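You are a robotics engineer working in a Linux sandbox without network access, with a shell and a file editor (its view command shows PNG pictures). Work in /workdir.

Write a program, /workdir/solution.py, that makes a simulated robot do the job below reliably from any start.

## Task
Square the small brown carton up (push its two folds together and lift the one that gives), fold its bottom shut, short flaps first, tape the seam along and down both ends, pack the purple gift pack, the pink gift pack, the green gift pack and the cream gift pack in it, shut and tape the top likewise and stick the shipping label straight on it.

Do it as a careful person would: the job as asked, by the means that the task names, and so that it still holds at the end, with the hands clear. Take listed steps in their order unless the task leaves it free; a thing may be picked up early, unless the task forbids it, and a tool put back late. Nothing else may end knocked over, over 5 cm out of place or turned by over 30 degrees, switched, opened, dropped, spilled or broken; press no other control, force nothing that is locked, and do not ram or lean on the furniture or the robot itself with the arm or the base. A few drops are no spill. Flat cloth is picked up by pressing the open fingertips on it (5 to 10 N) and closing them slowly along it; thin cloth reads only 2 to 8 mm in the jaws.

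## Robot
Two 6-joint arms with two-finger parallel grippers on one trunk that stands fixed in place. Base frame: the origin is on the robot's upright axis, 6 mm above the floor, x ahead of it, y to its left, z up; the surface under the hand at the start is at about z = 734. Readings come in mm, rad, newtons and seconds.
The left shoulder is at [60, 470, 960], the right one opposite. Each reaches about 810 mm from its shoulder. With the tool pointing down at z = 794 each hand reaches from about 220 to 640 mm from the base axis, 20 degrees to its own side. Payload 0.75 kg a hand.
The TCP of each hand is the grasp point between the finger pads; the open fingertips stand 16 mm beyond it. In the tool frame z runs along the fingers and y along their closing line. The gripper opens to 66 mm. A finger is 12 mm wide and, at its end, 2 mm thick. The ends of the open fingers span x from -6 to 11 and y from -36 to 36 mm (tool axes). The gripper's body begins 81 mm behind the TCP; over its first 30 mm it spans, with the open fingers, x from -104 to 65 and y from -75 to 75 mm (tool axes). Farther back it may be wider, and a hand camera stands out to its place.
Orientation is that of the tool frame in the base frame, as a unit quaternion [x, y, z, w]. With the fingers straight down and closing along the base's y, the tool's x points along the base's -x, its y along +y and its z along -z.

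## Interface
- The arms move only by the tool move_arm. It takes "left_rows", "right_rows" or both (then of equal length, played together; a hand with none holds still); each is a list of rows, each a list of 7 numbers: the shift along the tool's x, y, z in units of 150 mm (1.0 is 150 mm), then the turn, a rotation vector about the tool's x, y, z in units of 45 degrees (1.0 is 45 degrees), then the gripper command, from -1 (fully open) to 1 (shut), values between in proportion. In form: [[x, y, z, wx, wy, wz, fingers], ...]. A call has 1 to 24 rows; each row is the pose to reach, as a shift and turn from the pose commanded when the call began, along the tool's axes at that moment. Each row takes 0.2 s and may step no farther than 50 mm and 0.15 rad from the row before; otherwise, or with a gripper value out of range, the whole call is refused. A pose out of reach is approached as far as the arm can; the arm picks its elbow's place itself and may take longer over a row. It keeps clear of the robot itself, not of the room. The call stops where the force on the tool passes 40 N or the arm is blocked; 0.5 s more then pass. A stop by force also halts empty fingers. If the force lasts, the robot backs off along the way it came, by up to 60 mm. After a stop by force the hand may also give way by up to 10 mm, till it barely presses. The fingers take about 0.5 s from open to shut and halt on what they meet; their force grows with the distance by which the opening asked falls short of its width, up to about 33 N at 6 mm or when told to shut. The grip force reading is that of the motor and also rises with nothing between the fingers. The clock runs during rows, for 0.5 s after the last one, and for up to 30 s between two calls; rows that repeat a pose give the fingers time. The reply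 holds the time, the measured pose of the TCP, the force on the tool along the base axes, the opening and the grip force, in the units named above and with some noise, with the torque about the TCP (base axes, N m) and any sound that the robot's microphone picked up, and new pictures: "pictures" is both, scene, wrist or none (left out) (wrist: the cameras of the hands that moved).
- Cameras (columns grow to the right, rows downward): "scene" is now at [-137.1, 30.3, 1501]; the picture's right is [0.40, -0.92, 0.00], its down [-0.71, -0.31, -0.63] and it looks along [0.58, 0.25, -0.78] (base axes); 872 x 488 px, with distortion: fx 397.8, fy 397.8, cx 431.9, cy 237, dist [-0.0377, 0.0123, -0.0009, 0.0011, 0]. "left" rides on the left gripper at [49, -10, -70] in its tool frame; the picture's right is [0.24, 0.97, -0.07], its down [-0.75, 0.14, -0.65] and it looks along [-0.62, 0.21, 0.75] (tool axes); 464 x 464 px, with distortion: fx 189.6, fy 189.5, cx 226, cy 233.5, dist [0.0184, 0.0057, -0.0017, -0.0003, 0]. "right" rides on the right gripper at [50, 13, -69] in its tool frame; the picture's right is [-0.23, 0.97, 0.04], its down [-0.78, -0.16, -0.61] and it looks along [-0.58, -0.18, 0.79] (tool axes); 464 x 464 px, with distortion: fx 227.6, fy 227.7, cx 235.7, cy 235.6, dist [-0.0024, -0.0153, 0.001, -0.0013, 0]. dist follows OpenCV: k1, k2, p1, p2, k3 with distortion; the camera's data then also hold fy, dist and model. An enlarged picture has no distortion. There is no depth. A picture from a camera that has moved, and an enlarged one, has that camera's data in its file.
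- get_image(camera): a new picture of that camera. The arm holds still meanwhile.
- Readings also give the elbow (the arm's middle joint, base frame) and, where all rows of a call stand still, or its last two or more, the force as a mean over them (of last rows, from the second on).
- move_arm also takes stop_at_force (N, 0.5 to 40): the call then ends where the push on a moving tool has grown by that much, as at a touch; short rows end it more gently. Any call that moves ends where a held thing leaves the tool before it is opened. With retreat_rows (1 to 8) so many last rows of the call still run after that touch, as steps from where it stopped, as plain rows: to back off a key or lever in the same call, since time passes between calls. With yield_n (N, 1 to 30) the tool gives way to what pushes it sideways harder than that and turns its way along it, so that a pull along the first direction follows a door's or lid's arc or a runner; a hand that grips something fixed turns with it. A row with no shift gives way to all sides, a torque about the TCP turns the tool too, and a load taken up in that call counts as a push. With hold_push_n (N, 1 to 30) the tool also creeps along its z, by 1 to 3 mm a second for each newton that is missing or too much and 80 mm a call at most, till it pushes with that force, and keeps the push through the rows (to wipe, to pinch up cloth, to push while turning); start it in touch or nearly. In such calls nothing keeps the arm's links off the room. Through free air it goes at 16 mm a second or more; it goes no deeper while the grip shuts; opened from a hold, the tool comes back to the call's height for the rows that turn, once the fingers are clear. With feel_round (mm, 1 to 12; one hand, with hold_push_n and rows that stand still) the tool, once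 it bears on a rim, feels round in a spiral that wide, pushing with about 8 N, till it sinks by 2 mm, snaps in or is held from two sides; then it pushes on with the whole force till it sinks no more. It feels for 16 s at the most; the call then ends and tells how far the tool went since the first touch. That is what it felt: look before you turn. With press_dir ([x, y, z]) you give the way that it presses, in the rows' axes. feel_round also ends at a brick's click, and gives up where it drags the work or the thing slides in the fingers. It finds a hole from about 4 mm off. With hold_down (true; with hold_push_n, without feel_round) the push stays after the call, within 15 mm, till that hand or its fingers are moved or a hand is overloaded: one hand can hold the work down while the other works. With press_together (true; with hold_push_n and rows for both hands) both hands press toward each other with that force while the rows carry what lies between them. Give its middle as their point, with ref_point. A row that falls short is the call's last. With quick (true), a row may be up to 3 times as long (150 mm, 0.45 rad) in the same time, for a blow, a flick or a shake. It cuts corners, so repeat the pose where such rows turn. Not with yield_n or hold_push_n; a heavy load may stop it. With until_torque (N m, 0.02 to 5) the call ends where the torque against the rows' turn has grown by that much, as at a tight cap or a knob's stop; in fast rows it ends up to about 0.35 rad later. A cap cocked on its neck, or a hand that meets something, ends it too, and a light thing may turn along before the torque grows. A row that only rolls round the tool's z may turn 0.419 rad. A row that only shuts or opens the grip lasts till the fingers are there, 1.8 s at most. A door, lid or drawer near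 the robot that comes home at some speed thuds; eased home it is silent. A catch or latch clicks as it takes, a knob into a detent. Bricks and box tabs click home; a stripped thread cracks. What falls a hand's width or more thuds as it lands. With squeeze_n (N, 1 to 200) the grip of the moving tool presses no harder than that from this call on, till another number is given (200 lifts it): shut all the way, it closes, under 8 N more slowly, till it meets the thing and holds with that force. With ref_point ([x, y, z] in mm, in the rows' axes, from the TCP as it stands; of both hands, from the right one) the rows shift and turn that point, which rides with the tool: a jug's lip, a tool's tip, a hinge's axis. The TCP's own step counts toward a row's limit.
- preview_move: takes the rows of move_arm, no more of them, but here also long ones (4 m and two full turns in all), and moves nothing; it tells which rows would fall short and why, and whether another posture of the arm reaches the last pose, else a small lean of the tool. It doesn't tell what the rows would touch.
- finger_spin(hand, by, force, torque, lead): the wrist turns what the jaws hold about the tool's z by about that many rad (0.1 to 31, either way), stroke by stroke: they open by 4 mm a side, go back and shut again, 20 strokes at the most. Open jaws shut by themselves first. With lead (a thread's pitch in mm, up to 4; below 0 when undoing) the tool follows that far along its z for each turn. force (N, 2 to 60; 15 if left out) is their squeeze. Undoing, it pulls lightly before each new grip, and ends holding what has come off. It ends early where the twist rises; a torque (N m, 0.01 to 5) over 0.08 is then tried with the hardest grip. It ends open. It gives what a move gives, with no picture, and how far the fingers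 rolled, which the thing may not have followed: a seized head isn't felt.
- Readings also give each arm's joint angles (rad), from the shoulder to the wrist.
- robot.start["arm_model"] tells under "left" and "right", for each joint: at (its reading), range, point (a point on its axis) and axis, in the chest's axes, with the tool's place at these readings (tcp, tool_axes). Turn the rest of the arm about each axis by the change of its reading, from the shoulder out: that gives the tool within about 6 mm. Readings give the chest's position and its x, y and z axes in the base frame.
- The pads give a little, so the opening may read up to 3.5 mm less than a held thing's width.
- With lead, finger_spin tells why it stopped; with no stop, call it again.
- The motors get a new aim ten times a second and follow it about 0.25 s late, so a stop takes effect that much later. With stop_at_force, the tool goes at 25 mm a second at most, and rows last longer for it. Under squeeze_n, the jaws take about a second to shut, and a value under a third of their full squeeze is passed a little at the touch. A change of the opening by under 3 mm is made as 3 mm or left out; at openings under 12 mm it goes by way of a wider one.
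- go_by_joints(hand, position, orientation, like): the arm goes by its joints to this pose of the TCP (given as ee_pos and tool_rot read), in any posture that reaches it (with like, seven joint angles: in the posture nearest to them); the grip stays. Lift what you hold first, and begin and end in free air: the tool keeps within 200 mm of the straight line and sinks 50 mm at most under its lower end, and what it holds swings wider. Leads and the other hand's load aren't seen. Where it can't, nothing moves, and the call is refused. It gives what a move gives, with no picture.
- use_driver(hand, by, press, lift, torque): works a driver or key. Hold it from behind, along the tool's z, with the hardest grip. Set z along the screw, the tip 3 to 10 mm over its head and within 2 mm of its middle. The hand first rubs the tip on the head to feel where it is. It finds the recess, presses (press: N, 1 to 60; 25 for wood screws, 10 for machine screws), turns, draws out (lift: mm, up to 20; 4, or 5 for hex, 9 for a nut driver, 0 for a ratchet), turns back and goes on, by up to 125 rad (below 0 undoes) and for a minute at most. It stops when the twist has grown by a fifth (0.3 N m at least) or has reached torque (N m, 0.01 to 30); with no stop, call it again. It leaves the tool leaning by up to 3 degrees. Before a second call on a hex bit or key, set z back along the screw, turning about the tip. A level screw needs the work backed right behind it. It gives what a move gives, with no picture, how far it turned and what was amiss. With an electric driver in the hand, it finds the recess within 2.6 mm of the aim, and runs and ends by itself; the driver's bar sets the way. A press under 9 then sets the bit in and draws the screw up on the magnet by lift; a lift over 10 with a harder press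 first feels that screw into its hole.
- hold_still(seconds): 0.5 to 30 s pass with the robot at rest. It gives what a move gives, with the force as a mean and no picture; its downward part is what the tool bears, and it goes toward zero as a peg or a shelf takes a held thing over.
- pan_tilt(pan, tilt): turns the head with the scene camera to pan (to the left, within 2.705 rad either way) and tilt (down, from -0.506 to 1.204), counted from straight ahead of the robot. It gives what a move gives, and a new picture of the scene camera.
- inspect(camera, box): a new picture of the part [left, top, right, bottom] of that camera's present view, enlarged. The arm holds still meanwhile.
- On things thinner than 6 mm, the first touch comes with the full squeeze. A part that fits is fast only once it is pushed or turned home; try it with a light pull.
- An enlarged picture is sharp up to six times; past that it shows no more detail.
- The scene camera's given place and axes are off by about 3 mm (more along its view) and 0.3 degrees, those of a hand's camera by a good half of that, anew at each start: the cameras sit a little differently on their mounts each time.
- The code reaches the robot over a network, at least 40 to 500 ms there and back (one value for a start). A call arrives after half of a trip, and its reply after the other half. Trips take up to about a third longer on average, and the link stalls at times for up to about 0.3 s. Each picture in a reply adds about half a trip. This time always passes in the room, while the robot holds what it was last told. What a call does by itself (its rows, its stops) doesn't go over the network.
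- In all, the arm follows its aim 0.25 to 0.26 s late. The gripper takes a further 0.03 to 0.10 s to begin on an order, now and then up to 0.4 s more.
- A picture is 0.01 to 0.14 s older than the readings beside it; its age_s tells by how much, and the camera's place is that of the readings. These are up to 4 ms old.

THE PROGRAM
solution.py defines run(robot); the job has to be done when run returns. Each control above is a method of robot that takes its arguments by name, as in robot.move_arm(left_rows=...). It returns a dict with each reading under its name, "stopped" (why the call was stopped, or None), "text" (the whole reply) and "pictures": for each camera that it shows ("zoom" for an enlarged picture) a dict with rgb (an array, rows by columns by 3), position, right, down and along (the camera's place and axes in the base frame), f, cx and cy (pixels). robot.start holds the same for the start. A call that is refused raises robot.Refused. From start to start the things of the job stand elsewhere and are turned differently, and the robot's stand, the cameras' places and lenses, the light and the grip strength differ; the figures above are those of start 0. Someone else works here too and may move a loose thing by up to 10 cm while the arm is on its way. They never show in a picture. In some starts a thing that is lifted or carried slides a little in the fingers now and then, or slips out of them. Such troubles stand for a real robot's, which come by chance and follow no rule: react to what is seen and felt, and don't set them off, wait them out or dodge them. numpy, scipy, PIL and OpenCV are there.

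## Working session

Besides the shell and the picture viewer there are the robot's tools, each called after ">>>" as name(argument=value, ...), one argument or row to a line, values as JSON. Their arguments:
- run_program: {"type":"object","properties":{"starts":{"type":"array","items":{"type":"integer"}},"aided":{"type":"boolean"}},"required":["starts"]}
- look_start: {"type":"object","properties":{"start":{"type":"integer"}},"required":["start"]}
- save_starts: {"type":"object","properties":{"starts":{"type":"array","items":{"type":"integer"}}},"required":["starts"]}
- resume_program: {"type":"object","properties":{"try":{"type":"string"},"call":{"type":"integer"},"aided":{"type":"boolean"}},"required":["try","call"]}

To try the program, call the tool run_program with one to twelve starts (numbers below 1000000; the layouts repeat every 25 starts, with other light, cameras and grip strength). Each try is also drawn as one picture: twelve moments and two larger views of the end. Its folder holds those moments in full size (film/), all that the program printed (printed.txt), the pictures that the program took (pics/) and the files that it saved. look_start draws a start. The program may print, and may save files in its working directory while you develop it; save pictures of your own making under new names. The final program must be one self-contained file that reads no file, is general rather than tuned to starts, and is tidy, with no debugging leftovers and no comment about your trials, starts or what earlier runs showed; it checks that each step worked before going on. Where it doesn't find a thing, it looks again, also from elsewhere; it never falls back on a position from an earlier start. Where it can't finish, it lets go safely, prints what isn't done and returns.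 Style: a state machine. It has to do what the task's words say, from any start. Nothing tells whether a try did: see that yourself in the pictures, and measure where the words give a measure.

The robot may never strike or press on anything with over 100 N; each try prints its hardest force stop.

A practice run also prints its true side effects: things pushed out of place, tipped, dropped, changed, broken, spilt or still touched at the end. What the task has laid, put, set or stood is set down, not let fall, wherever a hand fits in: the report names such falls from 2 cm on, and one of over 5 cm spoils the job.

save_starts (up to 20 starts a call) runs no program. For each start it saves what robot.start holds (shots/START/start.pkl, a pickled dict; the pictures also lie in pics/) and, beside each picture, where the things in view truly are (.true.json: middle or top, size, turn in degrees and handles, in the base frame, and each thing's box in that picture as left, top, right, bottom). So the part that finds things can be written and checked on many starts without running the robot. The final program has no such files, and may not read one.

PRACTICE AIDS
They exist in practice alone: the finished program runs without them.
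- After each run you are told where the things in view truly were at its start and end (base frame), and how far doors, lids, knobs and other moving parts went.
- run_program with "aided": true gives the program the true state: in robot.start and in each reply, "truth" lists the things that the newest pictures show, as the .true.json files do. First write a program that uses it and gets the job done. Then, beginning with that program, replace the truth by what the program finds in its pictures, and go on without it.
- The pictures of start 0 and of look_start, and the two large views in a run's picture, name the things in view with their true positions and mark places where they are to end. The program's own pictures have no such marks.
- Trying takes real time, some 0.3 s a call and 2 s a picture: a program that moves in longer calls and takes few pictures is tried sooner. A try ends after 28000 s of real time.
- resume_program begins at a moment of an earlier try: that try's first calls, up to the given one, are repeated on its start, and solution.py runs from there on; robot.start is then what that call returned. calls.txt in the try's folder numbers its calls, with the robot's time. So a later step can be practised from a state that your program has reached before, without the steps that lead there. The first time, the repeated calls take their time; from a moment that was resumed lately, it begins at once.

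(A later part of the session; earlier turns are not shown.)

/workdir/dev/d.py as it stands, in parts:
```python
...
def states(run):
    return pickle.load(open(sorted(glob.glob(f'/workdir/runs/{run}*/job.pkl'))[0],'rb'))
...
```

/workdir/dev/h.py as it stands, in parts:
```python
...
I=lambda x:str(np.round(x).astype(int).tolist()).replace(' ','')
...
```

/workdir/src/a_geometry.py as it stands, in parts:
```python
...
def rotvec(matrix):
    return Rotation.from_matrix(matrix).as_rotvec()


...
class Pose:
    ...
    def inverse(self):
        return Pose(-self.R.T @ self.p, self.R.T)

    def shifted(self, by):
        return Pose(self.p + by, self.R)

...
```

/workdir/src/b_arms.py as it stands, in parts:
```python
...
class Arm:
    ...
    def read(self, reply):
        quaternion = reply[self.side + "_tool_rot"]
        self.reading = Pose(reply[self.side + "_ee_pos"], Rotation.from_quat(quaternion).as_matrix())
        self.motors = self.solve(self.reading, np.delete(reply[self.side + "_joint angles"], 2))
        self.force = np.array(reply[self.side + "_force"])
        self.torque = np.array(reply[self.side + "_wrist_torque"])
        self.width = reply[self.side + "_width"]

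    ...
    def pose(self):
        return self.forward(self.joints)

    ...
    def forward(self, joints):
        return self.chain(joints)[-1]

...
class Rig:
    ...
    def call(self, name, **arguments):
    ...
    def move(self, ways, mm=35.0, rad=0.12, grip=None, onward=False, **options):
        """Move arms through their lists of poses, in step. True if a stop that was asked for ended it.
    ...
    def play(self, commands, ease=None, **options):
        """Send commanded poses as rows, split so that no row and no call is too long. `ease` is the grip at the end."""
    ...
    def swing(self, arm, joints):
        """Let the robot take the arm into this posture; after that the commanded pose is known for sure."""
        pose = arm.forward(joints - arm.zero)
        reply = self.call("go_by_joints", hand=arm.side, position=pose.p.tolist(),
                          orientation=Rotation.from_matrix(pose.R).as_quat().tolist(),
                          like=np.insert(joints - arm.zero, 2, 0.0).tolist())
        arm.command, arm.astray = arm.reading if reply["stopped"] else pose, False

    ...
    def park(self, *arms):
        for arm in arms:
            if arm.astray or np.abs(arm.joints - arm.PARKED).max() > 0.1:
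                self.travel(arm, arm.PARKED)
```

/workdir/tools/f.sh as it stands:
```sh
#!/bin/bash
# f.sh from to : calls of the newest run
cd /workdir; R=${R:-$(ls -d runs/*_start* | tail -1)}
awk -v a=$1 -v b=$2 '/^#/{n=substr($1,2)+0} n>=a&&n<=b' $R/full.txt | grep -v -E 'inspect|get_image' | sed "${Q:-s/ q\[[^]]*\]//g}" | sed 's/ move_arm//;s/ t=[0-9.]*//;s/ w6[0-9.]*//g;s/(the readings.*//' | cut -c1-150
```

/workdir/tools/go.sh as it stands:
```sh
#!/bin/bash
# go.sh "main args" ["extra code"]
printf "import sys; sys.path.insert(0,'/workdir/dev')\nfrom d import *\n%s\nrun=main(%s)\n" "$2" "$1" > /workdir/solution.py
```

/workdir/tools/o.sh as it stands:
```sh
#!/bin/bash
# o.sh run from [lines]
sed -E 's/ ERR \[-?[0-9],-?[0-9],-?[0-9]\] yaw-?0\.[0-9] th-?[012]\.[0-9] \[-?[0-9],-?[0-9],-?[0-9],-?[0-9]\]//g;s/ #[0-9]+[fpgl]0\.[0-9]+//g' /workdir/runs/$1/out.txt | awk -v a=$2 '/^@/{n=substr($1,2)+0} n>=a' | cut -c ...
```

```bash
cd /workdir && cat tools/drymore.py; cat tools/ed.py; cat dev/d.py; nproc; ls shots
```

```text
if not hasattr(Rig,'begin0'):
    Rig.begin0=Rig.begin
    def _b(s,arm,*ways):
        try: return s.begin0(arm,*ways)
        except Trouble:
            o=[]
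            for way in ways:
                for q in arm.postures(way[0]):
                    tr=[q]
                    for p in between({arm:way},40.,.15)[arm]: tr.append(arm.solve(p,tr[-1]))
                    o.append((arm.leeway(way,q),way,q,np.degrees(tr)))
            l,way,q,tr=max(o,key=lambda x:x[0])
            print('  NOREACH',traceback.extract_stack()[-2].name,arm.side,f'{l:.2f}',I(tr.min(0)),I(tr.max(0)),'d',I([np.linalg.norm(p@(0,0,-200)-arm.shoulder) for p in way]))
            s.travel(arm,q); return way
    Rig.begin=_b
if not hasattr(Bench,'room0'): Bench.room0=Bench.roomiest
def _r(b,liked,frames,points,T=T,worst=worst):
    f=b.room0(liked,frames,points); worst['at',I([*f.p[:2],f.yaw]),'']=round(distances(f@points,b.neighbours()).min()); return f
Bench.roomiest=_r
if not hasattr(Job,'drag0'): Job.drag0=Job.drag
def _d(j,frame,there,*a,T=T): j.drag0(frame,there,*a); T['moved']=there
Job.drag=_d
def sub(p,*pairs):
    p=[f for f in __import__('glob').glob('/workdir/src/'+p+'*.py')][0] if len(p)==1 else '/workdir/'+p
    s=open(p).read()
    for a,b in zip(pairs[::2],pairs[1::2]):
        if s.count(a)!=1: print('!!',s.count(a),'matches:',a[:70]); continue
        s=s.replace(a,b)
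    open(p,'w').write(s)
def fn(p,name,new):
    """replace a whole def"""
    import re
    p=[f for f in __import__('glob').glob('/workdir/src/'+p+'*.py')][0]; s=open(p).read()
    m=re.search(r'^( *)def '+name+r'\(.*?\n(?=\n+(?:\1\S|\S)|\n*\Z)',s,re.S|re.M)
    s=s[:m.start()]+(new.strip('\n')+'\n' if new else '')+s[m.end()+(0 if new else 1):]; open(p,'w').write(s)
"""harness for the real program: logs calls, pictures, fits and pickles the job at each state"""
import sys,time,copyreg,traceback; sys.path.insert(0,'/workdir/dev')
import h
from h import *
class Tap:
    def __init__(s,robot,n=0):
        s.r=robot; s.start=robot.start; s.Refused=robot.Refused; s.n=n; s.T={}; s.new={}; s.job=None; s.full=open('full.txt','w',buffering=1); os.makedirs('my',exist_ok=True); s.peak=0; s.pics=True
    def __reduce__(s): return (int,())
    def __getattr__(s,name):
        def f(**k):
            fr=[x for x in traceback.extract_stack() if x.filename.endswith('g_job.py')]
            r=getattr(s.r,name)(**k); s.n+=1; arms=s.job.rig.arms
            if 'left_ee_pos' in r:
                for a in arms: a.read(r); s.peak=max(s.peak,np.linalg.norm(a.force))
            if r.get('pictures'): s.new={t['name']:t for t in r.get('truth') or []}; s.T.update(s.new)
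            for n,c in r.get('pictures',{}).items() if s.pics else ():
                Image.fromarray(c['rgb']).save(f'my/{s.n:03d}_{n}.png',compress_level=1)
                json.dump({**{a:(b.tolist() if hasattr(b,'tolist') else b) for a,b in c.items() if a!='rgb'},'shift':s.job.eyes.shift.tolist(),'state':getattr(s.job.state,'__name__',''),'arms':{a.side:dict(p=a.reading.p.tolist(),R=a.reading.R.tolist(),q=a.joints.tolist(),w=a.width,off=a.camera_offset.tolist()) for a in arms},'truth':s.new},open(f'my/{s.n:03d}_{n}.json','w'))
            print(f"#{s.n} L{fr[-1].lineno if fr else 0} {name}",*[f"{a.side[0]} p{I(a.pose.p)} F{I(a.force)} w{a.width} q{I(np.degrees(a.joints))}" for a in arms if a.side+'_rows' in k or k.get('hand')==a.side],file=s.full)
            if name not in('inspect','get_image'):
                ex=[l[:160] for l in r['text'].split('\n') if not l.startswith(('time_s','left_','right_','chest','head pan','left joints allow','right joints allow','stops so far'))]
                if ex:
                    print('   !!',ex,file=s.full); ex=[l for l in ex if 'as much as was asked' not in l and not re.fullmatch('heard:( rip,?| snap,?)+',l)]
                    if ex: print(f'   #{s.n} L{fr[-1].lineno if fr else 0} !!',*[re.sub(r'\(the readings.*|; the commanded.*|, approached as far as the arm can','',l) for l in ex])
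            if name=='go_by_joints': print(f'   #{s.n} swing')
            return r
        return f
NOTE=[]
def watch(tap):
    def wrap(name,fmt):
        f=getattr(h,name); f=getattr(f,'inner',f)
        def g(*a,**k):
            r=f(*a,**k)
            try: NOTE.append(f'#{tap.n}'+fmt(r,*a))
            except Exception as e: NOTE.append(f'#{tap.n}{name}?{type(e).__name__}')
            return r
        g.inner=f; setattr(h,name,g)
    def near(F):
        c=[(np.linalg.norm(F@o-vec(*t['centre'])),F@o-t['centre']) for n,t in tap.new.items() if 'centre' in t and 'goal' not in n for o in [vec(-37,-10,0) if 'gun' in n else vec(0,0,-t['size'][2]/2) if 'pack' in n else vec(0,0,0)]]
        c=[x for x in c if x[0]<60]
        return I(min(c,key=lambda x:x[0])[1]) if c else ''
    def cart(r,*a):
        o=f'C{r[1]:.2f} '+cstr(r[0])
        if 'small brown carton' in tap.new:
            t=truecarton(tap.new,r[0]); e=np.abs(np.r_[r[0].frame.p-t.frame.p,2*wrapped(r[0].frame.yaw-t.frame.yaw),r[0].corner-t.corner,(vec(*r[0].upper)-t.upper)*.7])
            o=f'C{r[1]:.2f}'+(I(r[0].upper) if a[3] else '')+(f'th{t.corner:.0f}' if abs(t.corner-90)>4 else '')+(' ERR '+cstr(r[0],t) if e.max()>9 else '')
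        return o
    def held(r,views,shape,frame,pivot,*a):
        d=frame.inverse()@r[0]; o=f'H{r[1]:.2f}{I(d@pivot-pivot)}{I(np.degrees(rotvec(d.R)))}'
        if len(shape)>1 and 'red tape gun' in tap.new: o+='rollerErr'+I(r[0]@Gun.ROLLER-truegun(tap.new['red tape gun'],r[0])@(Gun.ROLLER+(37,10,0)))
        return o+(near(r[0]) if len(shape)==1 else '')
    wrap('find_tape',lambda r,*a:'T'+''.join('.<>#'[a+2*b] for a,b in r).replace('#####','='))
    wrap('label_stands_out',lambda r,*a:f'X{r:.2f}'); wrap('find_stuck_label',lambda r,v,p:f'X{r[1]:.2f}{I((p.inverse()@r[0]).p)}yaw{(p.inverse()@r[0]).yaw:.1f}')
    wrap('find_carton',cart); wrap('find_held',held)
    wrap('slide',lambda r,*a:f'S{r[1]:.2f}'+near(r[0]))
    wrap('find_lying_carton',lambda r,*a:f'Ly{r[2]:.2f} th{r[1]:.0f}'+near(r[0]))
    wrap('calibrate',lambda r,*a:f'cal{r[2]:.2f} '+' '.join(str(np.degrees(z)).replace('  ',' ') for z in r[0].values())+I(r[1]))
    for n in('find_flat_carton','find_pack','find_gun','find_label'): wrap(n,lambda r,*a,n=n:f'{n[5]}{r[0]:.2f}')
def states(run):
    return pickle.load(open(sorted(glob.glob(f'/workdir/runs/{run}*/job.pkl'))[0],'rb'))
def main(resume=None,until=None,hook=None):
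    def run(robot):
        sys.stdout=open('out.txt','w',buffering=1); tap=Tap(robot,resume[1] if resume else 0); log={}
        if resume:
            log={k:v for k,v in states(resume[0]).items() if k<=tap.n}; job=pickle.loads(log[tap.n]); job.rig.robot=tap
        else: job=Job(tap)
        tap.job=job; watch(tap)
        try:
            if hook: hook(job)
            while True:
                w=job.eyes.wide
                if w: job.eyes.wide=copy.copy(w); job.eyes.wide.tones=None
                log[tap.n]=pickle.dumps(job); job.eyes.wide=w; pickle.dump(log,open('job.pkl','wb'))
                if not job.state or job.state.__name__==until or sum(job.failures.values())>getattr(job,'most',6): break
                n,name,t0=tap.n,job.state.__name__,time.process_time(); tap.peak=0; NOTE.clear()
                try: job.step()
                finally: print(f'@{n} {name} F{tap.peak:.0f} {time.process_time()-t0:.0f}s',*NOTE)
            print(f'@{tap.n} END',job.to_do[:1])
        except Exception: print(traceback.format_exc()[-900:])
    return run
2
0
1
10
11
2
25
26
27
28
29
3
30
31
32
33
34
35
36
4
5
50
51
52
53
54
55
56
57
6
7
8
9
```

```bash
cd /workdir && cat dev/x1.py; cut -c1-210 runs/100_start6/out.txt | head -70
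```

```text
from d import *
def spy(job,names=('move',),fitit=True):
    """picture and truth after each move"""
    import h
    for name in names:
        f=getattr(Rig,name); f=getattr(f,'inner',f)
        def g(rig,*a,f=f,**k):
            r=f(rig,*a,**k); c=job.bench.carton; v=job.eyes.close(c.blocks()); tap=rig.robot
            if 'small brown carton' in tap.new:
                t=truecarton(tap.new,c); L=[x.lineno for x in traceback.extract_stack() if x.filename.endswith('g_job.py')][-1:]
                print(f'  #{tap.n} L{L} true',cstr(t),'walls' if any(n.endswith('wall') and 'brown' in n for n in tap.new) else '',*[f"{x.side[0]}{I(x.pose.p)}F{I(x.force)}T{x.torque[2]:.2f} h{heading(x.pose.R[:,0]):.0f}" for x in rig.arms])
            return r
        g.inner=f; setattr(Rig,name,g)
def split(job):
    f=Rig.move
    def g(rig,ways,**k):
        n=max(len(w) if isinstance(w,list) else 1 for w in ways.values())
        if n==1: return f(rig,ways,**k)
        for i in range(0,n,1 if n<8 else 2): f(rig,{a:w[i:i+(1 if n<8 else 2)] for a,w in ways.items()},**{**k,'onward':i>0 or k.get('onward',False)})
    Rig.move=g
def f(job): spy(job); split(job); job.most=0
  #142 L[319] true [373,34,884] yaw-5.0 th14.6 [0,0,0,0] walls l[394,140,1044]F[2,-2,3]T0.02 h100 r[367,-75,1047]F[8,10,5]T0.00 h100
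  #144 L[320] true [375,35,884] yaw-5.0 th17.4 [0,0,0,0] walls l[396,140,1004]F[-2,2,-1]T0.00 h100 r[368,-75,1008]F[6,8,2]T-0.01 h100
  #147 L[324] true [376,36,894] yaw-3.0 th13.0 [0,-2,0,0] walls l[394,141,1014]F[-4,5,-4]T-0.03 h100 r[366,-75,1017]F[-8,-8,-5]T0.12 h100
  #149 L[324] true [384,28,895] yaw1.0 th55.6 [-2,0,0,0] walls l[396,138,1021]F[-5,5,-2]T-0.22 h147 r[367,-95,1016]F[8,7,2]T-0.05 h147
  #151 L[324] true [384,18,893] yaw3.0 th89.9 [-1,2,0,0] walls l[393,134,1021]F[1,1,0]T-0.20 h-176 r[371,-115,1016]F[8,6,2]T-0.15 h-176
  #153 L[324] true [382,19,888] yaw4.0 th126.3 [1,3,0,0] walls l[388,141,1014]F[7,-6,1]T-0.25 h-139 r[376,-122,1012]F[8,6,1]T-0.05 h-139
  #155 L[324] true [381,18,893] yaw3.0 th88.5 [-1,1,0,0] walls l[391,134,1019]F[-4,6,-2]T-0.13 h-178 r[370,-115,1016]F[-3,-6,-2]T0.02 h-178
  #157 L[324] true [379,19,884] yaw3.0 th87.2 [2,-1,0,0] walls l[392,136,1005]F[1,1,6]T-0.20 h-179 r[371,-113,1008]F[4,2,11]T-0.07 h-178
@135 square_carton F14 2s #140C0.83th15
  #159 L[346] true [386,16,884] yaw8.0 th80.8 [1,1,0,0] walls l[403,115,1008]F[-6,6,-2]T0.03 h-179 r[403,-94,1007]F[-8,-9,-4]T-0.01 h-179
  #161 L[348] true [391,17,884] yaw7.0 th65.7 [10,12,-2,-3] walls l[407,102,1006]F[8,-1,2]T-0.06 h-178 r[408,-81,1008]F[8,4,3]T0.03 h-180
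  #163 L[348] true [393,10,884] yaw7.0 th68.8 [20,27,-6,-9] walls l[409,89,1006]F[8,1,4]T-0.07 h-177 r[410,-68,1007]F[6,1,4]T0.01 h179
  #165 L[348] true [394,8,884] yaw6.0 th71.0 [34,40,-11,-14] walls l[407,77,1002]F[4,3,8]T-0.07 h-176 r[409,-58,999]F[6,-2,6]T0.04 h178
  #167 L[348] true [395,8,884] yaw5.0 th74.2 [48,52,-15,-18] walls l[409,71,994]F[3,4,13]T-0.03 h-173 r[408,-51,988]F[4,-4,9]T0.11 h175
  #169 L[348] true [398,10,884] yaw5.0 th75.2 [60,61,-22,-23] walls l[410,67,985]F[3,3,19]T-0.03 h-170 r[409,-47,979]F[4,-4,14]T0.06 h173
  #171 L[349] true [394,14,884] yaw5.0 th84.2 [74,74,-16,-15] walls l[411,74,964]F[2,4,15]T0.05 h-172 r[399,-48,955]F[-7,-6,11]T0.05 h175
  #173 L[349] true [386,17,884] yaw6.0 th87.7 [103,90,-8,-8] walls l[400,81,933]F[-3,2,1]T0.00 h-175 r[399,-58,935]F[-4,-3,3]T0.02 h177
  #175 L[350] true [386,17,884] yaw6.0 th87.7 [113,102,-8,-8] walls l[398,84,925]F[-5,3,3]T0.01 h-177 r[398,-64,924]F[-3,-4,2]T0.05 h179
  #177 L[350] true [386,17,884] yaw6.0 th87.7 [125,113,-8,-8] walls l[397,90,916]F[-3,1,1]T0.00 h-179 r[398,-70,917]F[-4,-3,3]T0.02 h-179
  #179 L[350] true [386,16,884] yaw6.0 th87.3 [138,125,-9,-8] walls l[397,98,909]F[-5,3,2]T0.02 h179 r[398,-78,911]F[-3,-3,3]T-0.06 h-177
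  #181 L[350] true [385,13,884] yaw5.0 th86.9 [154,134,-9,-8] walls l[396,107,903]F[3,-9,-1]T-0.02 h178 r[397,-85,906]F[6,12,2]T-0.15 h-177
  #183 L[350] true [385,13,884] yaw5.0 th87.2 [160,139,-8,-8] walls l[397,112,901]F[5,-13,-1]T0.09 h178 r[398,-91,907]F[4,11,2]T-0.14 h-176
  #190 L[354] true [383,23,884] yaw6.0 th89.5 [124,122,-8,-8] walls l[404,97,916]F[-5,4,1]T0.01 h-178 r[402,-75,914]F[-5,-7,2]T-0.11 h-179
  #192 L[354] true [384,23,884] yaw6.0 th87.7 [103,95,-8,-8] walls l[403,84,932]F[6,-6,0]T0.00 h-174 r[401,-61,933]F[6,7,0]T-0.03 h176
  #194 L[354] true [384,23,884] yaw6.0 th87.7 [96,95,-8,-8] walls l[402,80,953]F[6,-6,0]T-0.04 h-172 r[402,-58,956]F[6,6,0]T0.05 h174
  #196 L[354] true [384,23,884] yaw6.0 th87.7 [96,95,-8,-8] walls l[404,72,1065]F[-7,8,-4]T-0.06 h-178 r[402,-49,1062]F[-7,-9,-4]T0.01 h180
@157 fold_bottom_short_flaps F24 1s
@196 END ['square the carton up']
```

```bash
cd /workdir && tools/o.sh 099_start6 135 22; cat tools/tp.py; python3 tools/tp.py 1 099_start9 099_start11 098_start3 098_start7 096_start5 096_start8 095_start2 2>&1 | cut -c1-420
```

```text
@135 square_carton F13 2s #140C0.82th15
   #156 L354 !! stopped in row 4 (left hand): the force on the tool passed its limit at 44 N 
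fold_bottom_short_flaps: stopped in row 4 (left hand): the force on the tool passed its limit at 44 N (the readings are from after the stop)
@145 fold_bottom_short_flaps F34 0s
turn_carton: the left hand does not reach there
@160 turn_carton F5 1s #161C0.59[66,89,-16,-11]th76 ERR [8,19,-1] yaw0.0 th14.2 [30,51,0,0]
turn_carton: the left hand does not reach there
@163 turn_carton F6 1s #164C0.60[38,88,-16,-10]th76 ERR [8,20,-1] yaw0.0 th15.5 [2,50,0,0]
turn_carton: the left hand does not reach there
@166 turn_carton F4 1s #167C0.61[38,87,-16,-11]th76 ERR [8,21,-1] yaw0.1 th15.9 [2,49,0,0]
turn_carton: the left hand does not reach there
@169 turn_carton F5 1s #170C0.61[41,87,-16,-11]th76 ERR [8,22,-1] yaw0.0 th16.6 [5,48,0,0]
turn_carton: the left hand does not reach there
@172 turn_carton F4 1s #173C0.61[40,87,-16,-11]th76 ERR [8,22,-1] yaw0.0 th16.5 [4,48,0,0]
@175 END ['square the carton up']
"""roller track in the seam's frame while taping"""
import sys; sys.path.insert(0,'/workdir/dev')
from d import *
for R in sorted(sum((glob.glob(f'/workdir/runs/{r}*') for r in sys.argv[2:]),[])):
    S=states(R.split('/')[-1]); ks=sorted(S); L=re.split(r'\n(?=#)',open(R+'/full.txt').read()); C={int(l.split()[0][1:]):l for l in L}
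    for a,b in zip(ks,ks[1:]):
        try: j=pickle.loads(S[a])
        except AttributeError: continue
        if j.state.__name__!='lay_tape' or a+1 not in C: continue
        o=[]
        for n in range(a+1,b+1):
            m=re.search(r' r p\S+ F(\S+) w(\S+) q(\S+)',C[n]); p=re.search(r' r p(\S+)',C[n])
            if not m: o.append('|') if o[-1]!='|' else 0; continue
            P=Pose(eval(p[1]),j.right.forward(np.radians(eval(m[3]))).R); r=j.bench.carton.seam.inverse()@P@j.gun_grip.inverse()@Gun.ROLLER
            o.append(f"{r[0]:.0f},{r[2]:.0f}"+(f"w{float(m[2])-j.gun_width:.1f}" if float(m[2])-j.gun_width>.25 else '')+'r'*C[n].count('rip')+'S'*C[n].count('snap'))
        s=' '.join(o).split('|'); print(R.split('/')[-1],a,s[int(sys.argv[1])] if len(s)>1 else s[0])
095_start2 262  -41,8rrr -116,5w0.5rrrr -152,-13 -137,-15 -131,-7w0.4r -126,-3w0.8 -123,-4w1.2 -120,-4w1.4r -120,-40w1.7r -114,-41w1.8 -117,-43w1.8S -180,15w1.8 -113,63w0.9 -103,64w0.7
095_start2 485  -39,9rrrr -115,4w0.3rrrr -151,-13 -135,-12 -131,-8r -127,-2w0.7 -124,-5w1.1 -123,-6w1.3 -117,-39w1.4rrS -117,-44w1.4 -115,-41w1.4S -182,13w1.6 -109,62w0.9 -100,64w0.8
096_start5 193  -41,7rrr -117,1w0.4rrrr -151,-14 -135,-13 -130,-7w0.4r -126,-2w0.9 -121,-2w1.3 -121,-39w1.5r -117,-41w1.5 -119,-41w1.5 -121,-40w1.5 -121,-40w1.5S -183,13w1.5 -113,64 -104,66
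096_start5 429  -38,1w0.6rrr -116,-5w0.6rrrr -149,-21 -134,-18 -128,-12r -124,-6w0.9 -121,-7w1.1 -120,-10w1.3r -114,-44w1.7rrS -111,-45w1.7 -113,-45w1.7 -116,-44w1.7 -119,-43w1.7 -182,6w1.7S -109,60w0.4 -102,63w0.4
096_start8 192  -40,5w0.4rrrr -115,1w0.5rrrr -151,-17 -134,-15 -131,-10r -126,-6w0.7 -122,-7w1.1r -119,-6w1.6 -116,-40w1.7r -113,-43w1.7 -113,-42w1.7 -116,-40w1.7 -118,-39w1.7 -179,11w1.7 -111,62w0.9S -103,64w0.5
096_start8 419  -41,4rr -113,2w0.6rrrr -147,-15 -134,-15 -130,-11r -125,-3w0.6 -122,-6w1.2 -117,-6w1.5r -114,-41w1.8rrS -112,-43w1.8 -112,-43w1.8 -116,-42w1.8 -115,-39w1.8 -177,11w1.8S -107,62w0.8 -103,63w0.6
098_start3 190  -40,6w0.5rrrr -117,0w0.5rrrr -151,-15 -137,-15 -132,-10w0.5r -128,-5w0.9 -123,-5w1.4r -121,-38w1.4r -119,-41w1.4 -120,-42w1.4 -121,-42w1.4 -123,-40w1.4 -180,13w1.4S -112,64w1.4 -104,66w1.4
098_start3 419  -40,7w0.3rrr -115,2w0.5rrrr -151,-15 -137,-13 -130,-8w0.5r -124,-2w1.1 -123,-5w1.2r -120,-5w1.8 -119,-41w2.0rrS -116,-43w2.0 -118,-43w2.0 -118,-40w2.0 -119,-38w2.0 -180,11w2.0 -114,62w2.0S -102,65w2.0
098_start7 219  -43,-8w2.6rrr -119,-12w2.6rrrr -153,-22w0.5r -134,-24w0.5 -133,-21w0.7r -129,-17w0.9 -125,-13w1.4 -124,-48w1.4r -121,-50w1.4 -120,-46w1.4 -126,-47w1.4 -128,-44w1.4 -182,4w1.4 -114,56w0.7S -102,59w0.7
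098_start7 439  -43,-7w1.9rrrr -119,-13w1.9rrr -153,-23w0.3r -133,-23w0.3 -132,-21w0.5 -127,-15w0.7r -125,-13w0.9 -120,-13w1.4 -118,-48w1.6rrS -117,-52w1.6r -119,-49w1.6 -122,-47w1.6 -124,-45w1.6 -181,4w1.6 -111,56w0.7S -101,59w0.7
099_start11 242  -44,-8w2.2rrr -120,-13w2.1rrrr -153,-22w0.4r -131,-21w0.4 -131,-19w0.6 -127,-14w1.0r -123,-13w1.3 -122,-48w1.5r -119,-50w1.5 -120,-48w1.6 -125,-47w1.5 -125,-44w1.5 -180,5w1.2 -112,58S -106,60
099_start11 468  -45,-9w1.9rrr -119,-11w1.9rrr -151,-20 -133,-23 -131,-19w0.6 -125,-13w1.0 -126,-13w1.2rS -121,-14w1.6 -119,-48w1.9rrS -116,-50w2.1 -117,-47w1.9 -122,-46w1.9 -122,-43w1.9 -182,4w1.2 -112,58S -102,60
099_start11 544  -46,-8w1.9rrrr -120,-12w1.9rrr -153,-22w0.3r -132,-22w0.3 -130,-17w0.5 -126,-12w1.1 -124,-13w1.3r -122,-50w1.6rrS -119,-52w1.7 -120,-49w1.7 -121,-46w1.7 -125,-45w1.7 -181,5w1.3 -115,56S -100,59
099_start9 186  -45,-9w1.9rrr -118,-11w1.9rrrr -152,-22w0.3 -138,-24w0.3 -134,-20w0.9rS -128,-12w1.2 -126,-14w1.5 -122,-47w1.9r -121,-51w1.9 -121,-47w1.9 -125,-44w1.9 -126,-42w1.9 -181,6w1.9 -109,58w0.6S -102,61w0.6
```

```bash
cd /workdir && cat > tools/cmdoff.py <<'E'
"""command minus reading at each state boundary, and swings"""
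import sys; sys.path.insert(0,'/workdir/dev')
from d import *
for R in sys.argv[1:]:
    S=states(R); sw=re.findall(r'#(\d+) L\d+ go_by_joints (\w)',open(glob.glob(f'/workdir/runs/{R}*/full.txt')[0]).read())
    print(R,'swings',*[a+b for a,b in sw])
    for side in ('right','left'):
        o=[];last=None
        for k in sorted(S):
            a=getattr(pickle.loads(S[k]),side)
            if np.abs(a.joints-a.PARKED).max()<.1:
                v=I(a.command.p-a.reading.p)
                if v!=last: o.append(f'{k}{v}')
                last=v
        print(' ',side[0],*o)
E
python3 tools/cmdoff.py 098_start3 098_start7 099_start9 099_start11
```

```text
098_start3 swingsTraceback (most recent call last):
  File "/workdir/tools/cmdoff.py", line 10, in <module>
    a=getattr(pickle.loads(S[k]),side)
              ~~~~~~~~~~~~^^^^^^
AttributeError: 'Job' object has no attribute 'check_bottom_short_flaps'. Did you mean: 'fold_bottom_short_flaps'?
```

```bash
cd /workdir && sed -i 's/^for R in sys.argv/Job.check_bottom_short_flaps=Job.survey\nfor R in sys.argv/' tools/cmdoff.py && python3 tools/cmdoff.py 098_start3 098_start7 099_start9 099_start11; grep -h -A1 go_by_joints runs/099_start9/full.txt | cut -c1-250 | head -12
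```

```text
098_start3 swings
#178 L495 go_by_joints r p[523,-343,984] F[0,0,3] w49.9 q[11,1,119,-130,-14,0]
#179 L495 move_arm r p[388,-363,852] F[2,1,2] w49.9 q[15,10,121,-172,-48,1]
--
#216 L567 go_by_joints r p[271,-167,1184] F[-3,-5,-6] w22.3 q[61,-35,135,49,-14,-79]
#217 L567 move_arm r p[465,-240,1103] F[-6,1,-5] w22.3 q[8,2,118,-73,-64,-55]
--
#226 L581 go_by_joints r p[553,-454,1109] F[1,0,-2] w39.7 q[8,-7,116,-91,14,-1]
#227 L581 move_arm r p[284,-470,1076] F[3,0,-4] w39.7 q[0,-25,112,0,94,0]Traceback (most recent call last):
  File "/workdir/tools/cmdoff.py", line 11, in <module>
    a=getattr(pickle.loads(S[k]),side)
              ~~~~~~~~~~~~^^^^^^
AttributeError: 'Job' object has no attribute 'fold_top_flaps'. Did you mean: 'fold_top_short_flaps'?
```

```bash
cd /workdir && sed -i 's/^Job.check_bottom_short_flaps=Job.survey/Job.check_bottom_short_flaps=Job.fold_top_flaps=Job.survey/' tools/cmdoff.py && python3 tools/cmdoff.py 098_start3 098_start7 099_start9 099_start11 | cut -c1-600; grep -h -A3 -m2 go_by_joints runs/099_start9/calls.txt | cut -c1-300
```

```text
098_start3 swings
  r 19[-1,1,2] 44[-3,0,2] 82[-3,0,3] 115[-2,-1,3] 124[0,0,5] 142[-2,-1,1] 151[-1,1,1] 176[1,-1,6] 232[-3,2,0] 241[-3,-1,0] 259[0,0,6] 272[2,-2,6] 293[2,0,5] 336[2,0,4] 405[0,-1,6] 462[-3,2,0] 470[-4,-1,1] 484[-3,-1,-1] 517[-3,1,0]
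  l 19[-2,1,1] 44[-3,-1,1] 82[-2,0,2] 115[2,-1,6] 142[-1,-1,3] 232[0,1,2] 259[-2,-1,1] 272[-2,-1,2] 293[-3,1,2] 315[-2,1,1] 336[-2,1,2] 462[-1,0,2] 484[1,0,1] 517[-2,1,2]
098_start7 swings 206r
  r 19[0,2,3] 42[-3,3,3] 80[-2,1,2] 113[0,-1,6] 123[1,-1,7] 141[-2,-3,2] 150[0,-2,2] 171[0,0,8] 206[4,0,4] 259[-5,0,6] 267[-4,-2,4] 284[-1,-1,9] 297[-3,-4,10] 318[-2,-2,10] 378[-2,-2,9] 425[-2,-2,8] 479[-5,1,6] 487[-4,0,6] 500[-5,-2,4] 527[-4,-1,5]
  l 19[0,2,6] 42[-1,0,5] 80[-1,1,6] 113[2,-1,7] 141[-3,0,2] 259[-1,1,2] 284[0,-1,1] 297[-2,1,1] 318[-3,0,1] 338[-2,1,2] 357[-1,2,3] 378[-2,1,1] 479[-1,0,0] 500[-1,1,3] 527[-1,2,2]
099_start9 swings 178r 216r 226r
  r 19[0,2,3] 41[0,3,9] 79[-4,0,2] 111[-3,-2,1] 120[1,-1,6] 148[-1,1,0] 172[0,-1,5] 229[-2,0,8] 239[-4,-1,3] 262[-3,-1,4] 285[-2,0,3] 308[-2,-1,4]
  l 19[-4,0,3] 41[-1,1,5] 79[-1,1,2] 111[-1,-1,6] 229[-1,1,3] 252[-3,0,0] 262[-2,-1,1] 275[-3,2,2] 285[-1,0,2] 298[-1,2,1] 308[-1,0,2]
099_start11 swings 39r 43r 234r 271r 280r 296l 299r 309l 312r 460r 507r 536r 581r
  r 19[-1,0,5] 46[-4,-2,5] 95[-7,0,4] 133[-8,-2,5] 166[-1,-3,7] 176[-1,0,4] 204[-1,2,2] 228[-3,-1,5] 283[0,3,8] 292[-4,-1,4] 314[-2,0,9] 326[-1,-2,9] 347[0,-1,7] 454[-2,-1,8] 510[-1,1,8] 520[-4,-2,4] 584[-2,2,8] 593[-4,-2,4] 605[-5,-4,4] 613[-3,0,6] 621[-3,0,5] 629[-4,0,4] 637[-5,1,6] 645[-5,0,6]
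  l 19[-1,1,7] 46[0,1,6] 95[-3,-1,5] 133[0,-1,4] 166[0,2,5] 283[-1,1,0] 314[-5,-1,3] 326[-4,1,7] 347[-3,2,4] 369[-5,1,4] 391[-4,1,4] 413[-4,2,4] 584[-2,2,4] 605[-3,2,5]
178 305.6 s go_by_joints
179 307.9 s move_arm
180 308.0 s get_image
181 310.3 s move_arm
--
216 399.8 s go_by_joints
217 405.5 s move_arm
218 408.3 s move_arm
219 413.8 s move_arm
```

```bash
cd /workdir && cat > dev/x2.py <<'E'
from d import *
def f(job):
    rig=job.rig; a=job.right; job.state=None
    def probe(tag):
        P=a.forward(a.PARKED)
        rig.play({a:[P.shifted((40,40,40)),P,P,P]})
        print(tag,np.round(a.reading.p-P.p,1),np.round(np.degrees(rotvec(a.reading.R@P.R.T)),2),np.round(np.degrees(a.motors-a.PARKED),2))
    rig.move({a:a.pose.shifted(100*Z)}); rig.park(a); probe('a'); probe('b')
    for q in ([11,-5,100,-60,30,0],[30,-10,110,49,25,-79]):
        q=np.radians(q); P=a.forward(q); rig.swing(a,q)
        print('swing: reading-target',np.round(a.reading.p-P.p,1),np.round(np.degrees(rotvec(a.reading.R@P.R.T)),2))
        K=a.forward(a.PARKED); E=a.reading@P.inverse()@K; print(' if command=reading, park shifts by',np.round(E.p-K.p,1),np.round(np.degrees(rotvec(E.R@K.R.T)),2))
        rig.play({a:[a.forward(x) for x in np.linspace(q,a.PARKED,20)]}); probe('c')
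    r=rig.call('go_by_joints',hand='right',position=P.p.tolist(),orientation=Rotation.from_matrix(P.R).as_quat().tolist()); print(r['text'])
E
tools/go.sh "hook=f" "from x2 import *"
```

```text
(no output)
```

>>> run_program(
  starts=[9],
)

```text
start 9: the program ran to its end; ended at 29 s after 11 calls; force stops 0; side effects: none; picture: runs/101_start9/film.png
truly, at the start (base frame, mm): small brown carton middle [338.0, 129.0, 751.0], turned -91.0 degrees; purple gift pack middle [581.0, 419.0, 769.0], turned -73.0 degrees; small brown carton inside top [294.0, 130.0, 838.0], turned -91.0 degrees; pink gift pack middle [378.0, 424.0, 769.0], turned -78.0 degrees; green gift pack middle [467.0, 422.0, 769.0], turned -95.0 degrees; cream gift pack middle [271.0, 407.0, 769.0], turned 70.0 degrees; shipping label middle [648.0, -127.0, 825.0], turned -83.0 degrees; small brown carton back bottom flap middle [241.0, -39.0, 761.0], turned to 0.0 degrees (shut 90.0, open 0.0); small brown carton back wall middle [335.0, -41.0, 761.0], turned to 178.0 degrees (shut 90.0, open 0.0); small brown carton front bottom flap middle [244.0, 131.0, 751.0], turned to 0.0 degrees (shut 90.0, open 0.0); small brown carton left bottom flap middle [249.0, 166.0, 758.0], turned to 0.0 degrees (shut 90.0, open 0.0); small brown carton left wall middle [339.0, 164.0, 758.0], turned to 2.0 degrees (shut 90.0, open 0.0); small brown carton back top flap middle [429.0, -43.0, 761.0], turned to 0.0 degrees (shut 90.0, open 0.0); small brown carton front top flap middle [432.0, 127.0, 751.0], turned to 0.0 degrees (shut 90.0, open 0.0); small brown carton left top flap middle [429.0, 162.0, 758.0], turned to 0.0 degrees (shut 90.0, open 0.0); pink ribbon reel middle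 [669.0, 466.0, 761.0], turned -130.0 degrees
truly, at the end (base frame, mm): small brown carton middle [338.0, 129.0, 751.0], turned -91.0 degrees; purple gift pack middle [581.0, 419.0, 769.0], turned -73.0 degrees; small brown carton inside top [294.0, 130.0, 838.0], turned -91.0 degrees; pink gift pack middle [378.0, 424.0, 769.0], turned -78.0 degrees; green gift pack middle [467.0, 422.0, 769.0], turned -95.0 degrees; cream gift pack middle [271.0, 407.0, 769.0], turned 70.0 degrees; shipping label middle [648.0, -127.0, 825.0], turned -83.0 degrees; small brown carton left wall middle [339.0, 164.0, 758.0], turned to 2.0 degrees (shut 90.0, open 0.0); small brown carton left bottom flap middle [249.0, 166.0, 758.0], turned to 0.0 degrees (shut 90.0, open 0.0); small brown carton left top flap middle [429.0, 162.0, 758.0], turned to 0.0 degrees (shut 90.0, open 0.0); small brown carton front bottom flap middle [244.0, 131.0, 751.0], turned to 0.0 degrees (shut 90.0, open 0.0); small brown carton front top flap middle [432.0, 127.0, 751.0], turned to 0.0 degrees (shut 90.0, open 0.0); red tape gun middle [435.0, -341.0, 779.0], turned 10.0 degrees; small brown carton back top flap middle [429.0, -43.0, 761.0], turned to 0.0 degrees (shut 90.0, open 0.0); small brown carton back wall middle [335.0, -41.0, 761.0], turned to 178.0 degrees (shut 90.0, open 0.0); label feeder middle [674.0, -124.0, 787.0], turned -83.0 degrees
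truly, parts that move: small brown carton back bottom flap turns from 90 (shut) to 0 (open) degrees: 0 at the start, 0 to 0 on the way, 0 at the end; small brown carton back wall turns from 90 (shut) to 0 (open) degrees: 178 at the start, 178 to 178 on the way, 178 at the end; small brown carton front bottom flap turns from 90 (shut) to 0 (open) degrees: 0 at the start, 0 to 0 on the way, 0 at the end; small brown carton left bottom flap turns from 90 (shut) to 0 (open) degrees: 0 at the start, 0 to 0 on the way, 0 at the end; small brown carton left wall turns from 90 (shut) to 0 (open) degrees: 2 at the start, 2 to 2 on the way, 2 at the end; small brown carton back top flap turns from 90 (shut) to 0 (open) degrees: 0 at the start, 0 to 0 on the way, 0 at the end; small brown carton front top flap turns from 90 (shut) to 0 (open) degrees: 0 at the start, 0 to 0 on the way, 0 at the end; small brown carton left top flap turns from 90 (shut) to 0 (open) degrees: 0 at the start, 0 to 0 on the way, 0 at the end
```

```bash
cd /workdir && cut -c1-200 runs/101*/out.txt | head -40
```

```text
a [ 0.2 -0.2 -4.3] [1.5 0.7 0.2] [-1.4  0.4  0.5  1.5 -0.2 -1.5]
b [ 0.1 -0.2 -4.6] [1.5 0.6 0.2] [-1.4  0.3  0.6  1.5 -0.4 -1.5]
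   #5 swing
swing: reading-target [-1.7 -2.8 -9.5] [ 0.2  1.2 -0.4]
 if command=reading, park shifts by [-3.7 -0.8 -3.6] [ 0.2  1.2 -0.4]
c [ 0.7 -0.5 -4.6] [-0.1  1.2  0.1] [-0.   0.9  0.2 -0.1  0.1 -0.1]
   #8 swing
swing: reading-target [-1.3 -2.3 -7.7] [-0.5  1.  -0.1]
 if command=reading, park shifts by [-2.8 -2.3 -2.5] [-0.5  1.  -0.1]
c [ 1.7  0.1 -4.3] [0.1 1.6 0.1] [-0.1  1.3 -0.2  0.1  0.4 -0.2]
   #11 swing
time_s: 29.1
left_ee_pos: [320.2, 338.4, 1012.2]
left_tool_rot: [0.001, 1.0, 0.002, -0.004]
left_force: [-0.9, 0.1, 0.2]
left_wrist_torque: [-0.01, -0.11, 0.04]
left_width: 66.0
left_finger_force: 0.1
left_joint angles: [0.468, -0.201, 0.0, 1.951, 0.0, 1.401, 0.466]
left_elbow: [58.9, 471.0, 1265.8]
right_ee_pos: [434.0, -181.8, 1119.1]
right_tool_rot: [-0.514, 0.68, 0.124, 0.508]
right_force: [-4.5, -2.4, -0.3]
right_wrist_torque: [-0.07, 0.14, 0.11]
right_width: 66.0
right_finger_force: 0.0
right_joint angles: [0.522, -0.175, 0.0, 1.932, 0.831, 0.447, -1.36]
right_elbow: [66.0, -467.0, 1266.0]
chest position: [-0.1, -0.1, 959.9]
chest axes: [[1.0, 0.0, 0.0], [0.0, 1.0, 0.0], [0.0, 0.0, 1.0]]
head pan, tilt: [0.183, 0.871]
@11 END ['square the carton up']
```

```bash
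cd /workdir && python3 tools/tp.py 0 099_start9 099_start11 098_start3 098_start7 096_start5  2>&1 | cut -c1-220; R=runs/099_start9 Q='s/x/x/' tools/f.sh 184 206 | cut -c1-150;  R=runs/098_start3 Q='s/x/x/' tools/f.sh 188 208 | cut -c1-150
```

```text
096_start5 193 156,-53 132,-52r 130,-53 121,-52w0.4 122,-10w0.4rr 105,12r 79,8r 52,10rr 
096_start5 429 157,-61 132,-57r 125,-56 125,-58w0.4 121,-15w0.4rrS 116,5r 83,3r 52,4r 
098_start3 190 156,-52 130,-54r 128,-54 125,-54w0.3 120,-53w0.7 120,-13w0.9rr 107,13r 79,11r 50,8r 
098_start3 419 156,-54 132,-54 129,-54r 125,-54w0.3 119,-54w0.5 119,-11w0.7rr 104,10r 82,9r 52,9rr 
098_start7 219 152,-63 129,-65w0.5 129,-23w0.5r 122,-0w0.7rr 91,-8w2.6 51,-7w2.6rr 
098_start7 439 157,-64 132,-65w0.5r 128,-23w0.5rS 121,1w0.7rr 92,-7w1.9 51,-6w1.9rr 
099_start11 242 156,-65 130,-64w0.3 126,-63w0.5 122,-22w0.6rr 118,-2w0.6rr 87,-9w2.2 47,-9w2.2rr 
099_start11 468 153,-66 128,-64r 128,-63w0.5 124,-22w0.5rS 118,-1w0.6rr 84,-9w1.9 48,-9w1.9rr 
099_start11 544 152,-65 129,-63r 126,-64w0.4 124,-22w0.5rS 118,-1w0.6rr 87,-9w1.9 48,-8w1.9rr 
099_start9 186 155,-64 132,-65 126,-65w0.3 125,-64w0.6 119,-23w0.6r 117,-3w0.6rr 84,-7w1.9 47,-7w1.9rr 
#184 L506 r p[403,-407,920] F[0,1,-8] w21.7 q[-16,20,112,-129,-85,-45]
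#185 L513 r p[455,-220,1161] F[8,0,-4] w21.7 q[13,-6,114,-78,-52,59]
#187 L527 r p[568,-110,1060] F[0,1,0] w21.7 q[23,27,89,-66,-45,56]
#188 L527 r p[535,-99,1061] F[12,1,-7] w21.7 q[27,22,97,-59,-42,46]
#189 L527 r p[532,-98,1061] F[13,1,-6] w22.0 q[27,21,98,-58,-42,46]
#190 L527 r p[528,-96,1062] F[13,0,-5] w22.3 q[28,21,98,-58,-42,45]
#191 L527 r p[524,-93,1103] F[4,-2,-10] w22.3 q[28,17,96,-65,-38,54]
   !! ['heard: rip']
#192 L527 r p[446,-54,1115] F[11,2,-3] w22.3 q[40,9,106,-45,-31,11]
   !! ['heard: rip, rip']
#193 L527 r p[369,-15,1083] F[6,5,-1] w23.6 q[53,8,115,-16,-34,-34]
#194 L527 r p[337,1,1083] F[5,6,-1] w23.6 q[58,7,116,-6,-34,-42]
   !! ['heard: rip, rip']
#195 L552 l p[428,30,954] F[1,-1,3] w0.0 q[32,42,69,68,76,73]
#196 L553 l p[427,30,946] F[1,-1,2] w0.0 q[32,42,69,68,76,72]
#197 L553 l p[427,29,945] F[2,-1,6] w0.0 q[32,42,70,69,75,71]
#198 L553 l p[427,28,944] F[2,-1,10] w0.0 q[32,43,70,70,75,70]
#199 L553 l p[427,27,944] F[3,-1,12] w0.0 q[32,43,70,70,75,69]
#200 L553 l p[427,27,944] F[2,-1,15] w0.0 q[32,43,70,71,75,69]
#201 L527 r p[252,41,1080] F[-1,-7,3] w23.6 q[74,8,116,21,-37,-65]
   !! ['heard: rip, rip, rip']
#202 L527 r p[169,83,1060] F[1,-8,1] w23.6 q[88,15,111,41,-44,-88]
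   !! ['heard: rip, rip, rip, rip']
#203 L527 r p[130,101,1040] F[1,-7,-3] w22.0 q[94,20,107,49,-47,-97]
#204 L527 r p[146,93,1042] F[-4,10,-7] w22.0 q[91,18,109,44,-45,-92]
#205 L527 r p[150,89,1048] F[-5,11,-6] w22.6 q[91,16,110,43,-45,-91]
   !! ['heard: snap, rip']
#206 L527 r p[155,87,1054] F[-5,9,-7] w22.9 q[90,15,111,42,-43,-91]
#188 L457 r p[460,-414,916] F[-1,2,-9] w21.8 q[-14,31,92,-132,-93,-43]
#189 L464 r p[446,-221,1160] F[7,1,-3] w21.8 q[14,-7,117,-75,-52,56]
#191 L478 r p[562,-113,1060] F[2,1,-1] w21.8 q[23,25,90,-72,-44,61]
#192 L478 r p[527,-101,1060] F[12,1,-5] w22.0 q[27,20,98,-65,-41,51]
   !! ['heard: rip']
#193 L478 r p[524,-100,1060] F[13,1,-5] w22.0 q[27,20,98,-65,-40,51]
#194 L478 r p[521,-98,1060] F[13,1,-6] w22.1 q[28,19,99,-64,-40,50]
#195 L478 r p[519,-96,1061] F[13,1,-6] w22.5 q[28,19,99,-63,-40,50]
#196 L478 r p[513,-95,1102] F[4,-2,-9] w22.7 q[28,15,96,-73,-37,60]
   !! ['heard: rip, rip']
#197 L478 r p[431,-49,1118] F[6,5,0] w21.8 q[42,6,106,-48,-25,14]
   !! ['heard: rip']
#198 L478 r p[358,-11,1086] F[4,4,2] w21.8 q[56,6,115,-7,-28,-43]
   !! ['heard: rip']
#199 L478 r p[334,2,1084] F[5,4,3] w22.0 q[60,6,116,3,-28,-51]
   !! ['heard: rip']
#200 L503 l p[425,30,945] F[1,-1,1] w0.0 q[32,43,69,68,76,71]
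#201 L504 l p[424,30,936] F[1,0,3] w0.0 q[32,43,70,68,76,70]
#202 L504 l p[425,29,936] F[0,-1,5] w0.0 q[32,43,70,69,76,69]
#203 L504 l p[426,27,935] F[2,-1,10] w0.0 q[32,44,70,70,75,68]
#204 L504 l p[427,27,935] F[1,0,13] w0.0 q[32,44,70,71,75,68]
#205 L504 l p[427,26,935] F[0,0,15] w0.0 q[32,44,70,71,75,67]
#206 L478 r p[250,43,1080] F[0,-5,4] w22.3 q[76,8,114,33,-33,-77]
   !! ['heard: rip, rip, rip, rip']
#207 L478 r p[167,86,1059] F[0,-6,3] w22.3 q[90,15,108,52,-42,-98]
   !! ['heard: rip, rip, rip, rip']
#208 L478 r p[128,105,1034] F[1,-8,-3] w21.8 q[96,21,104,58,-47,-105]
```

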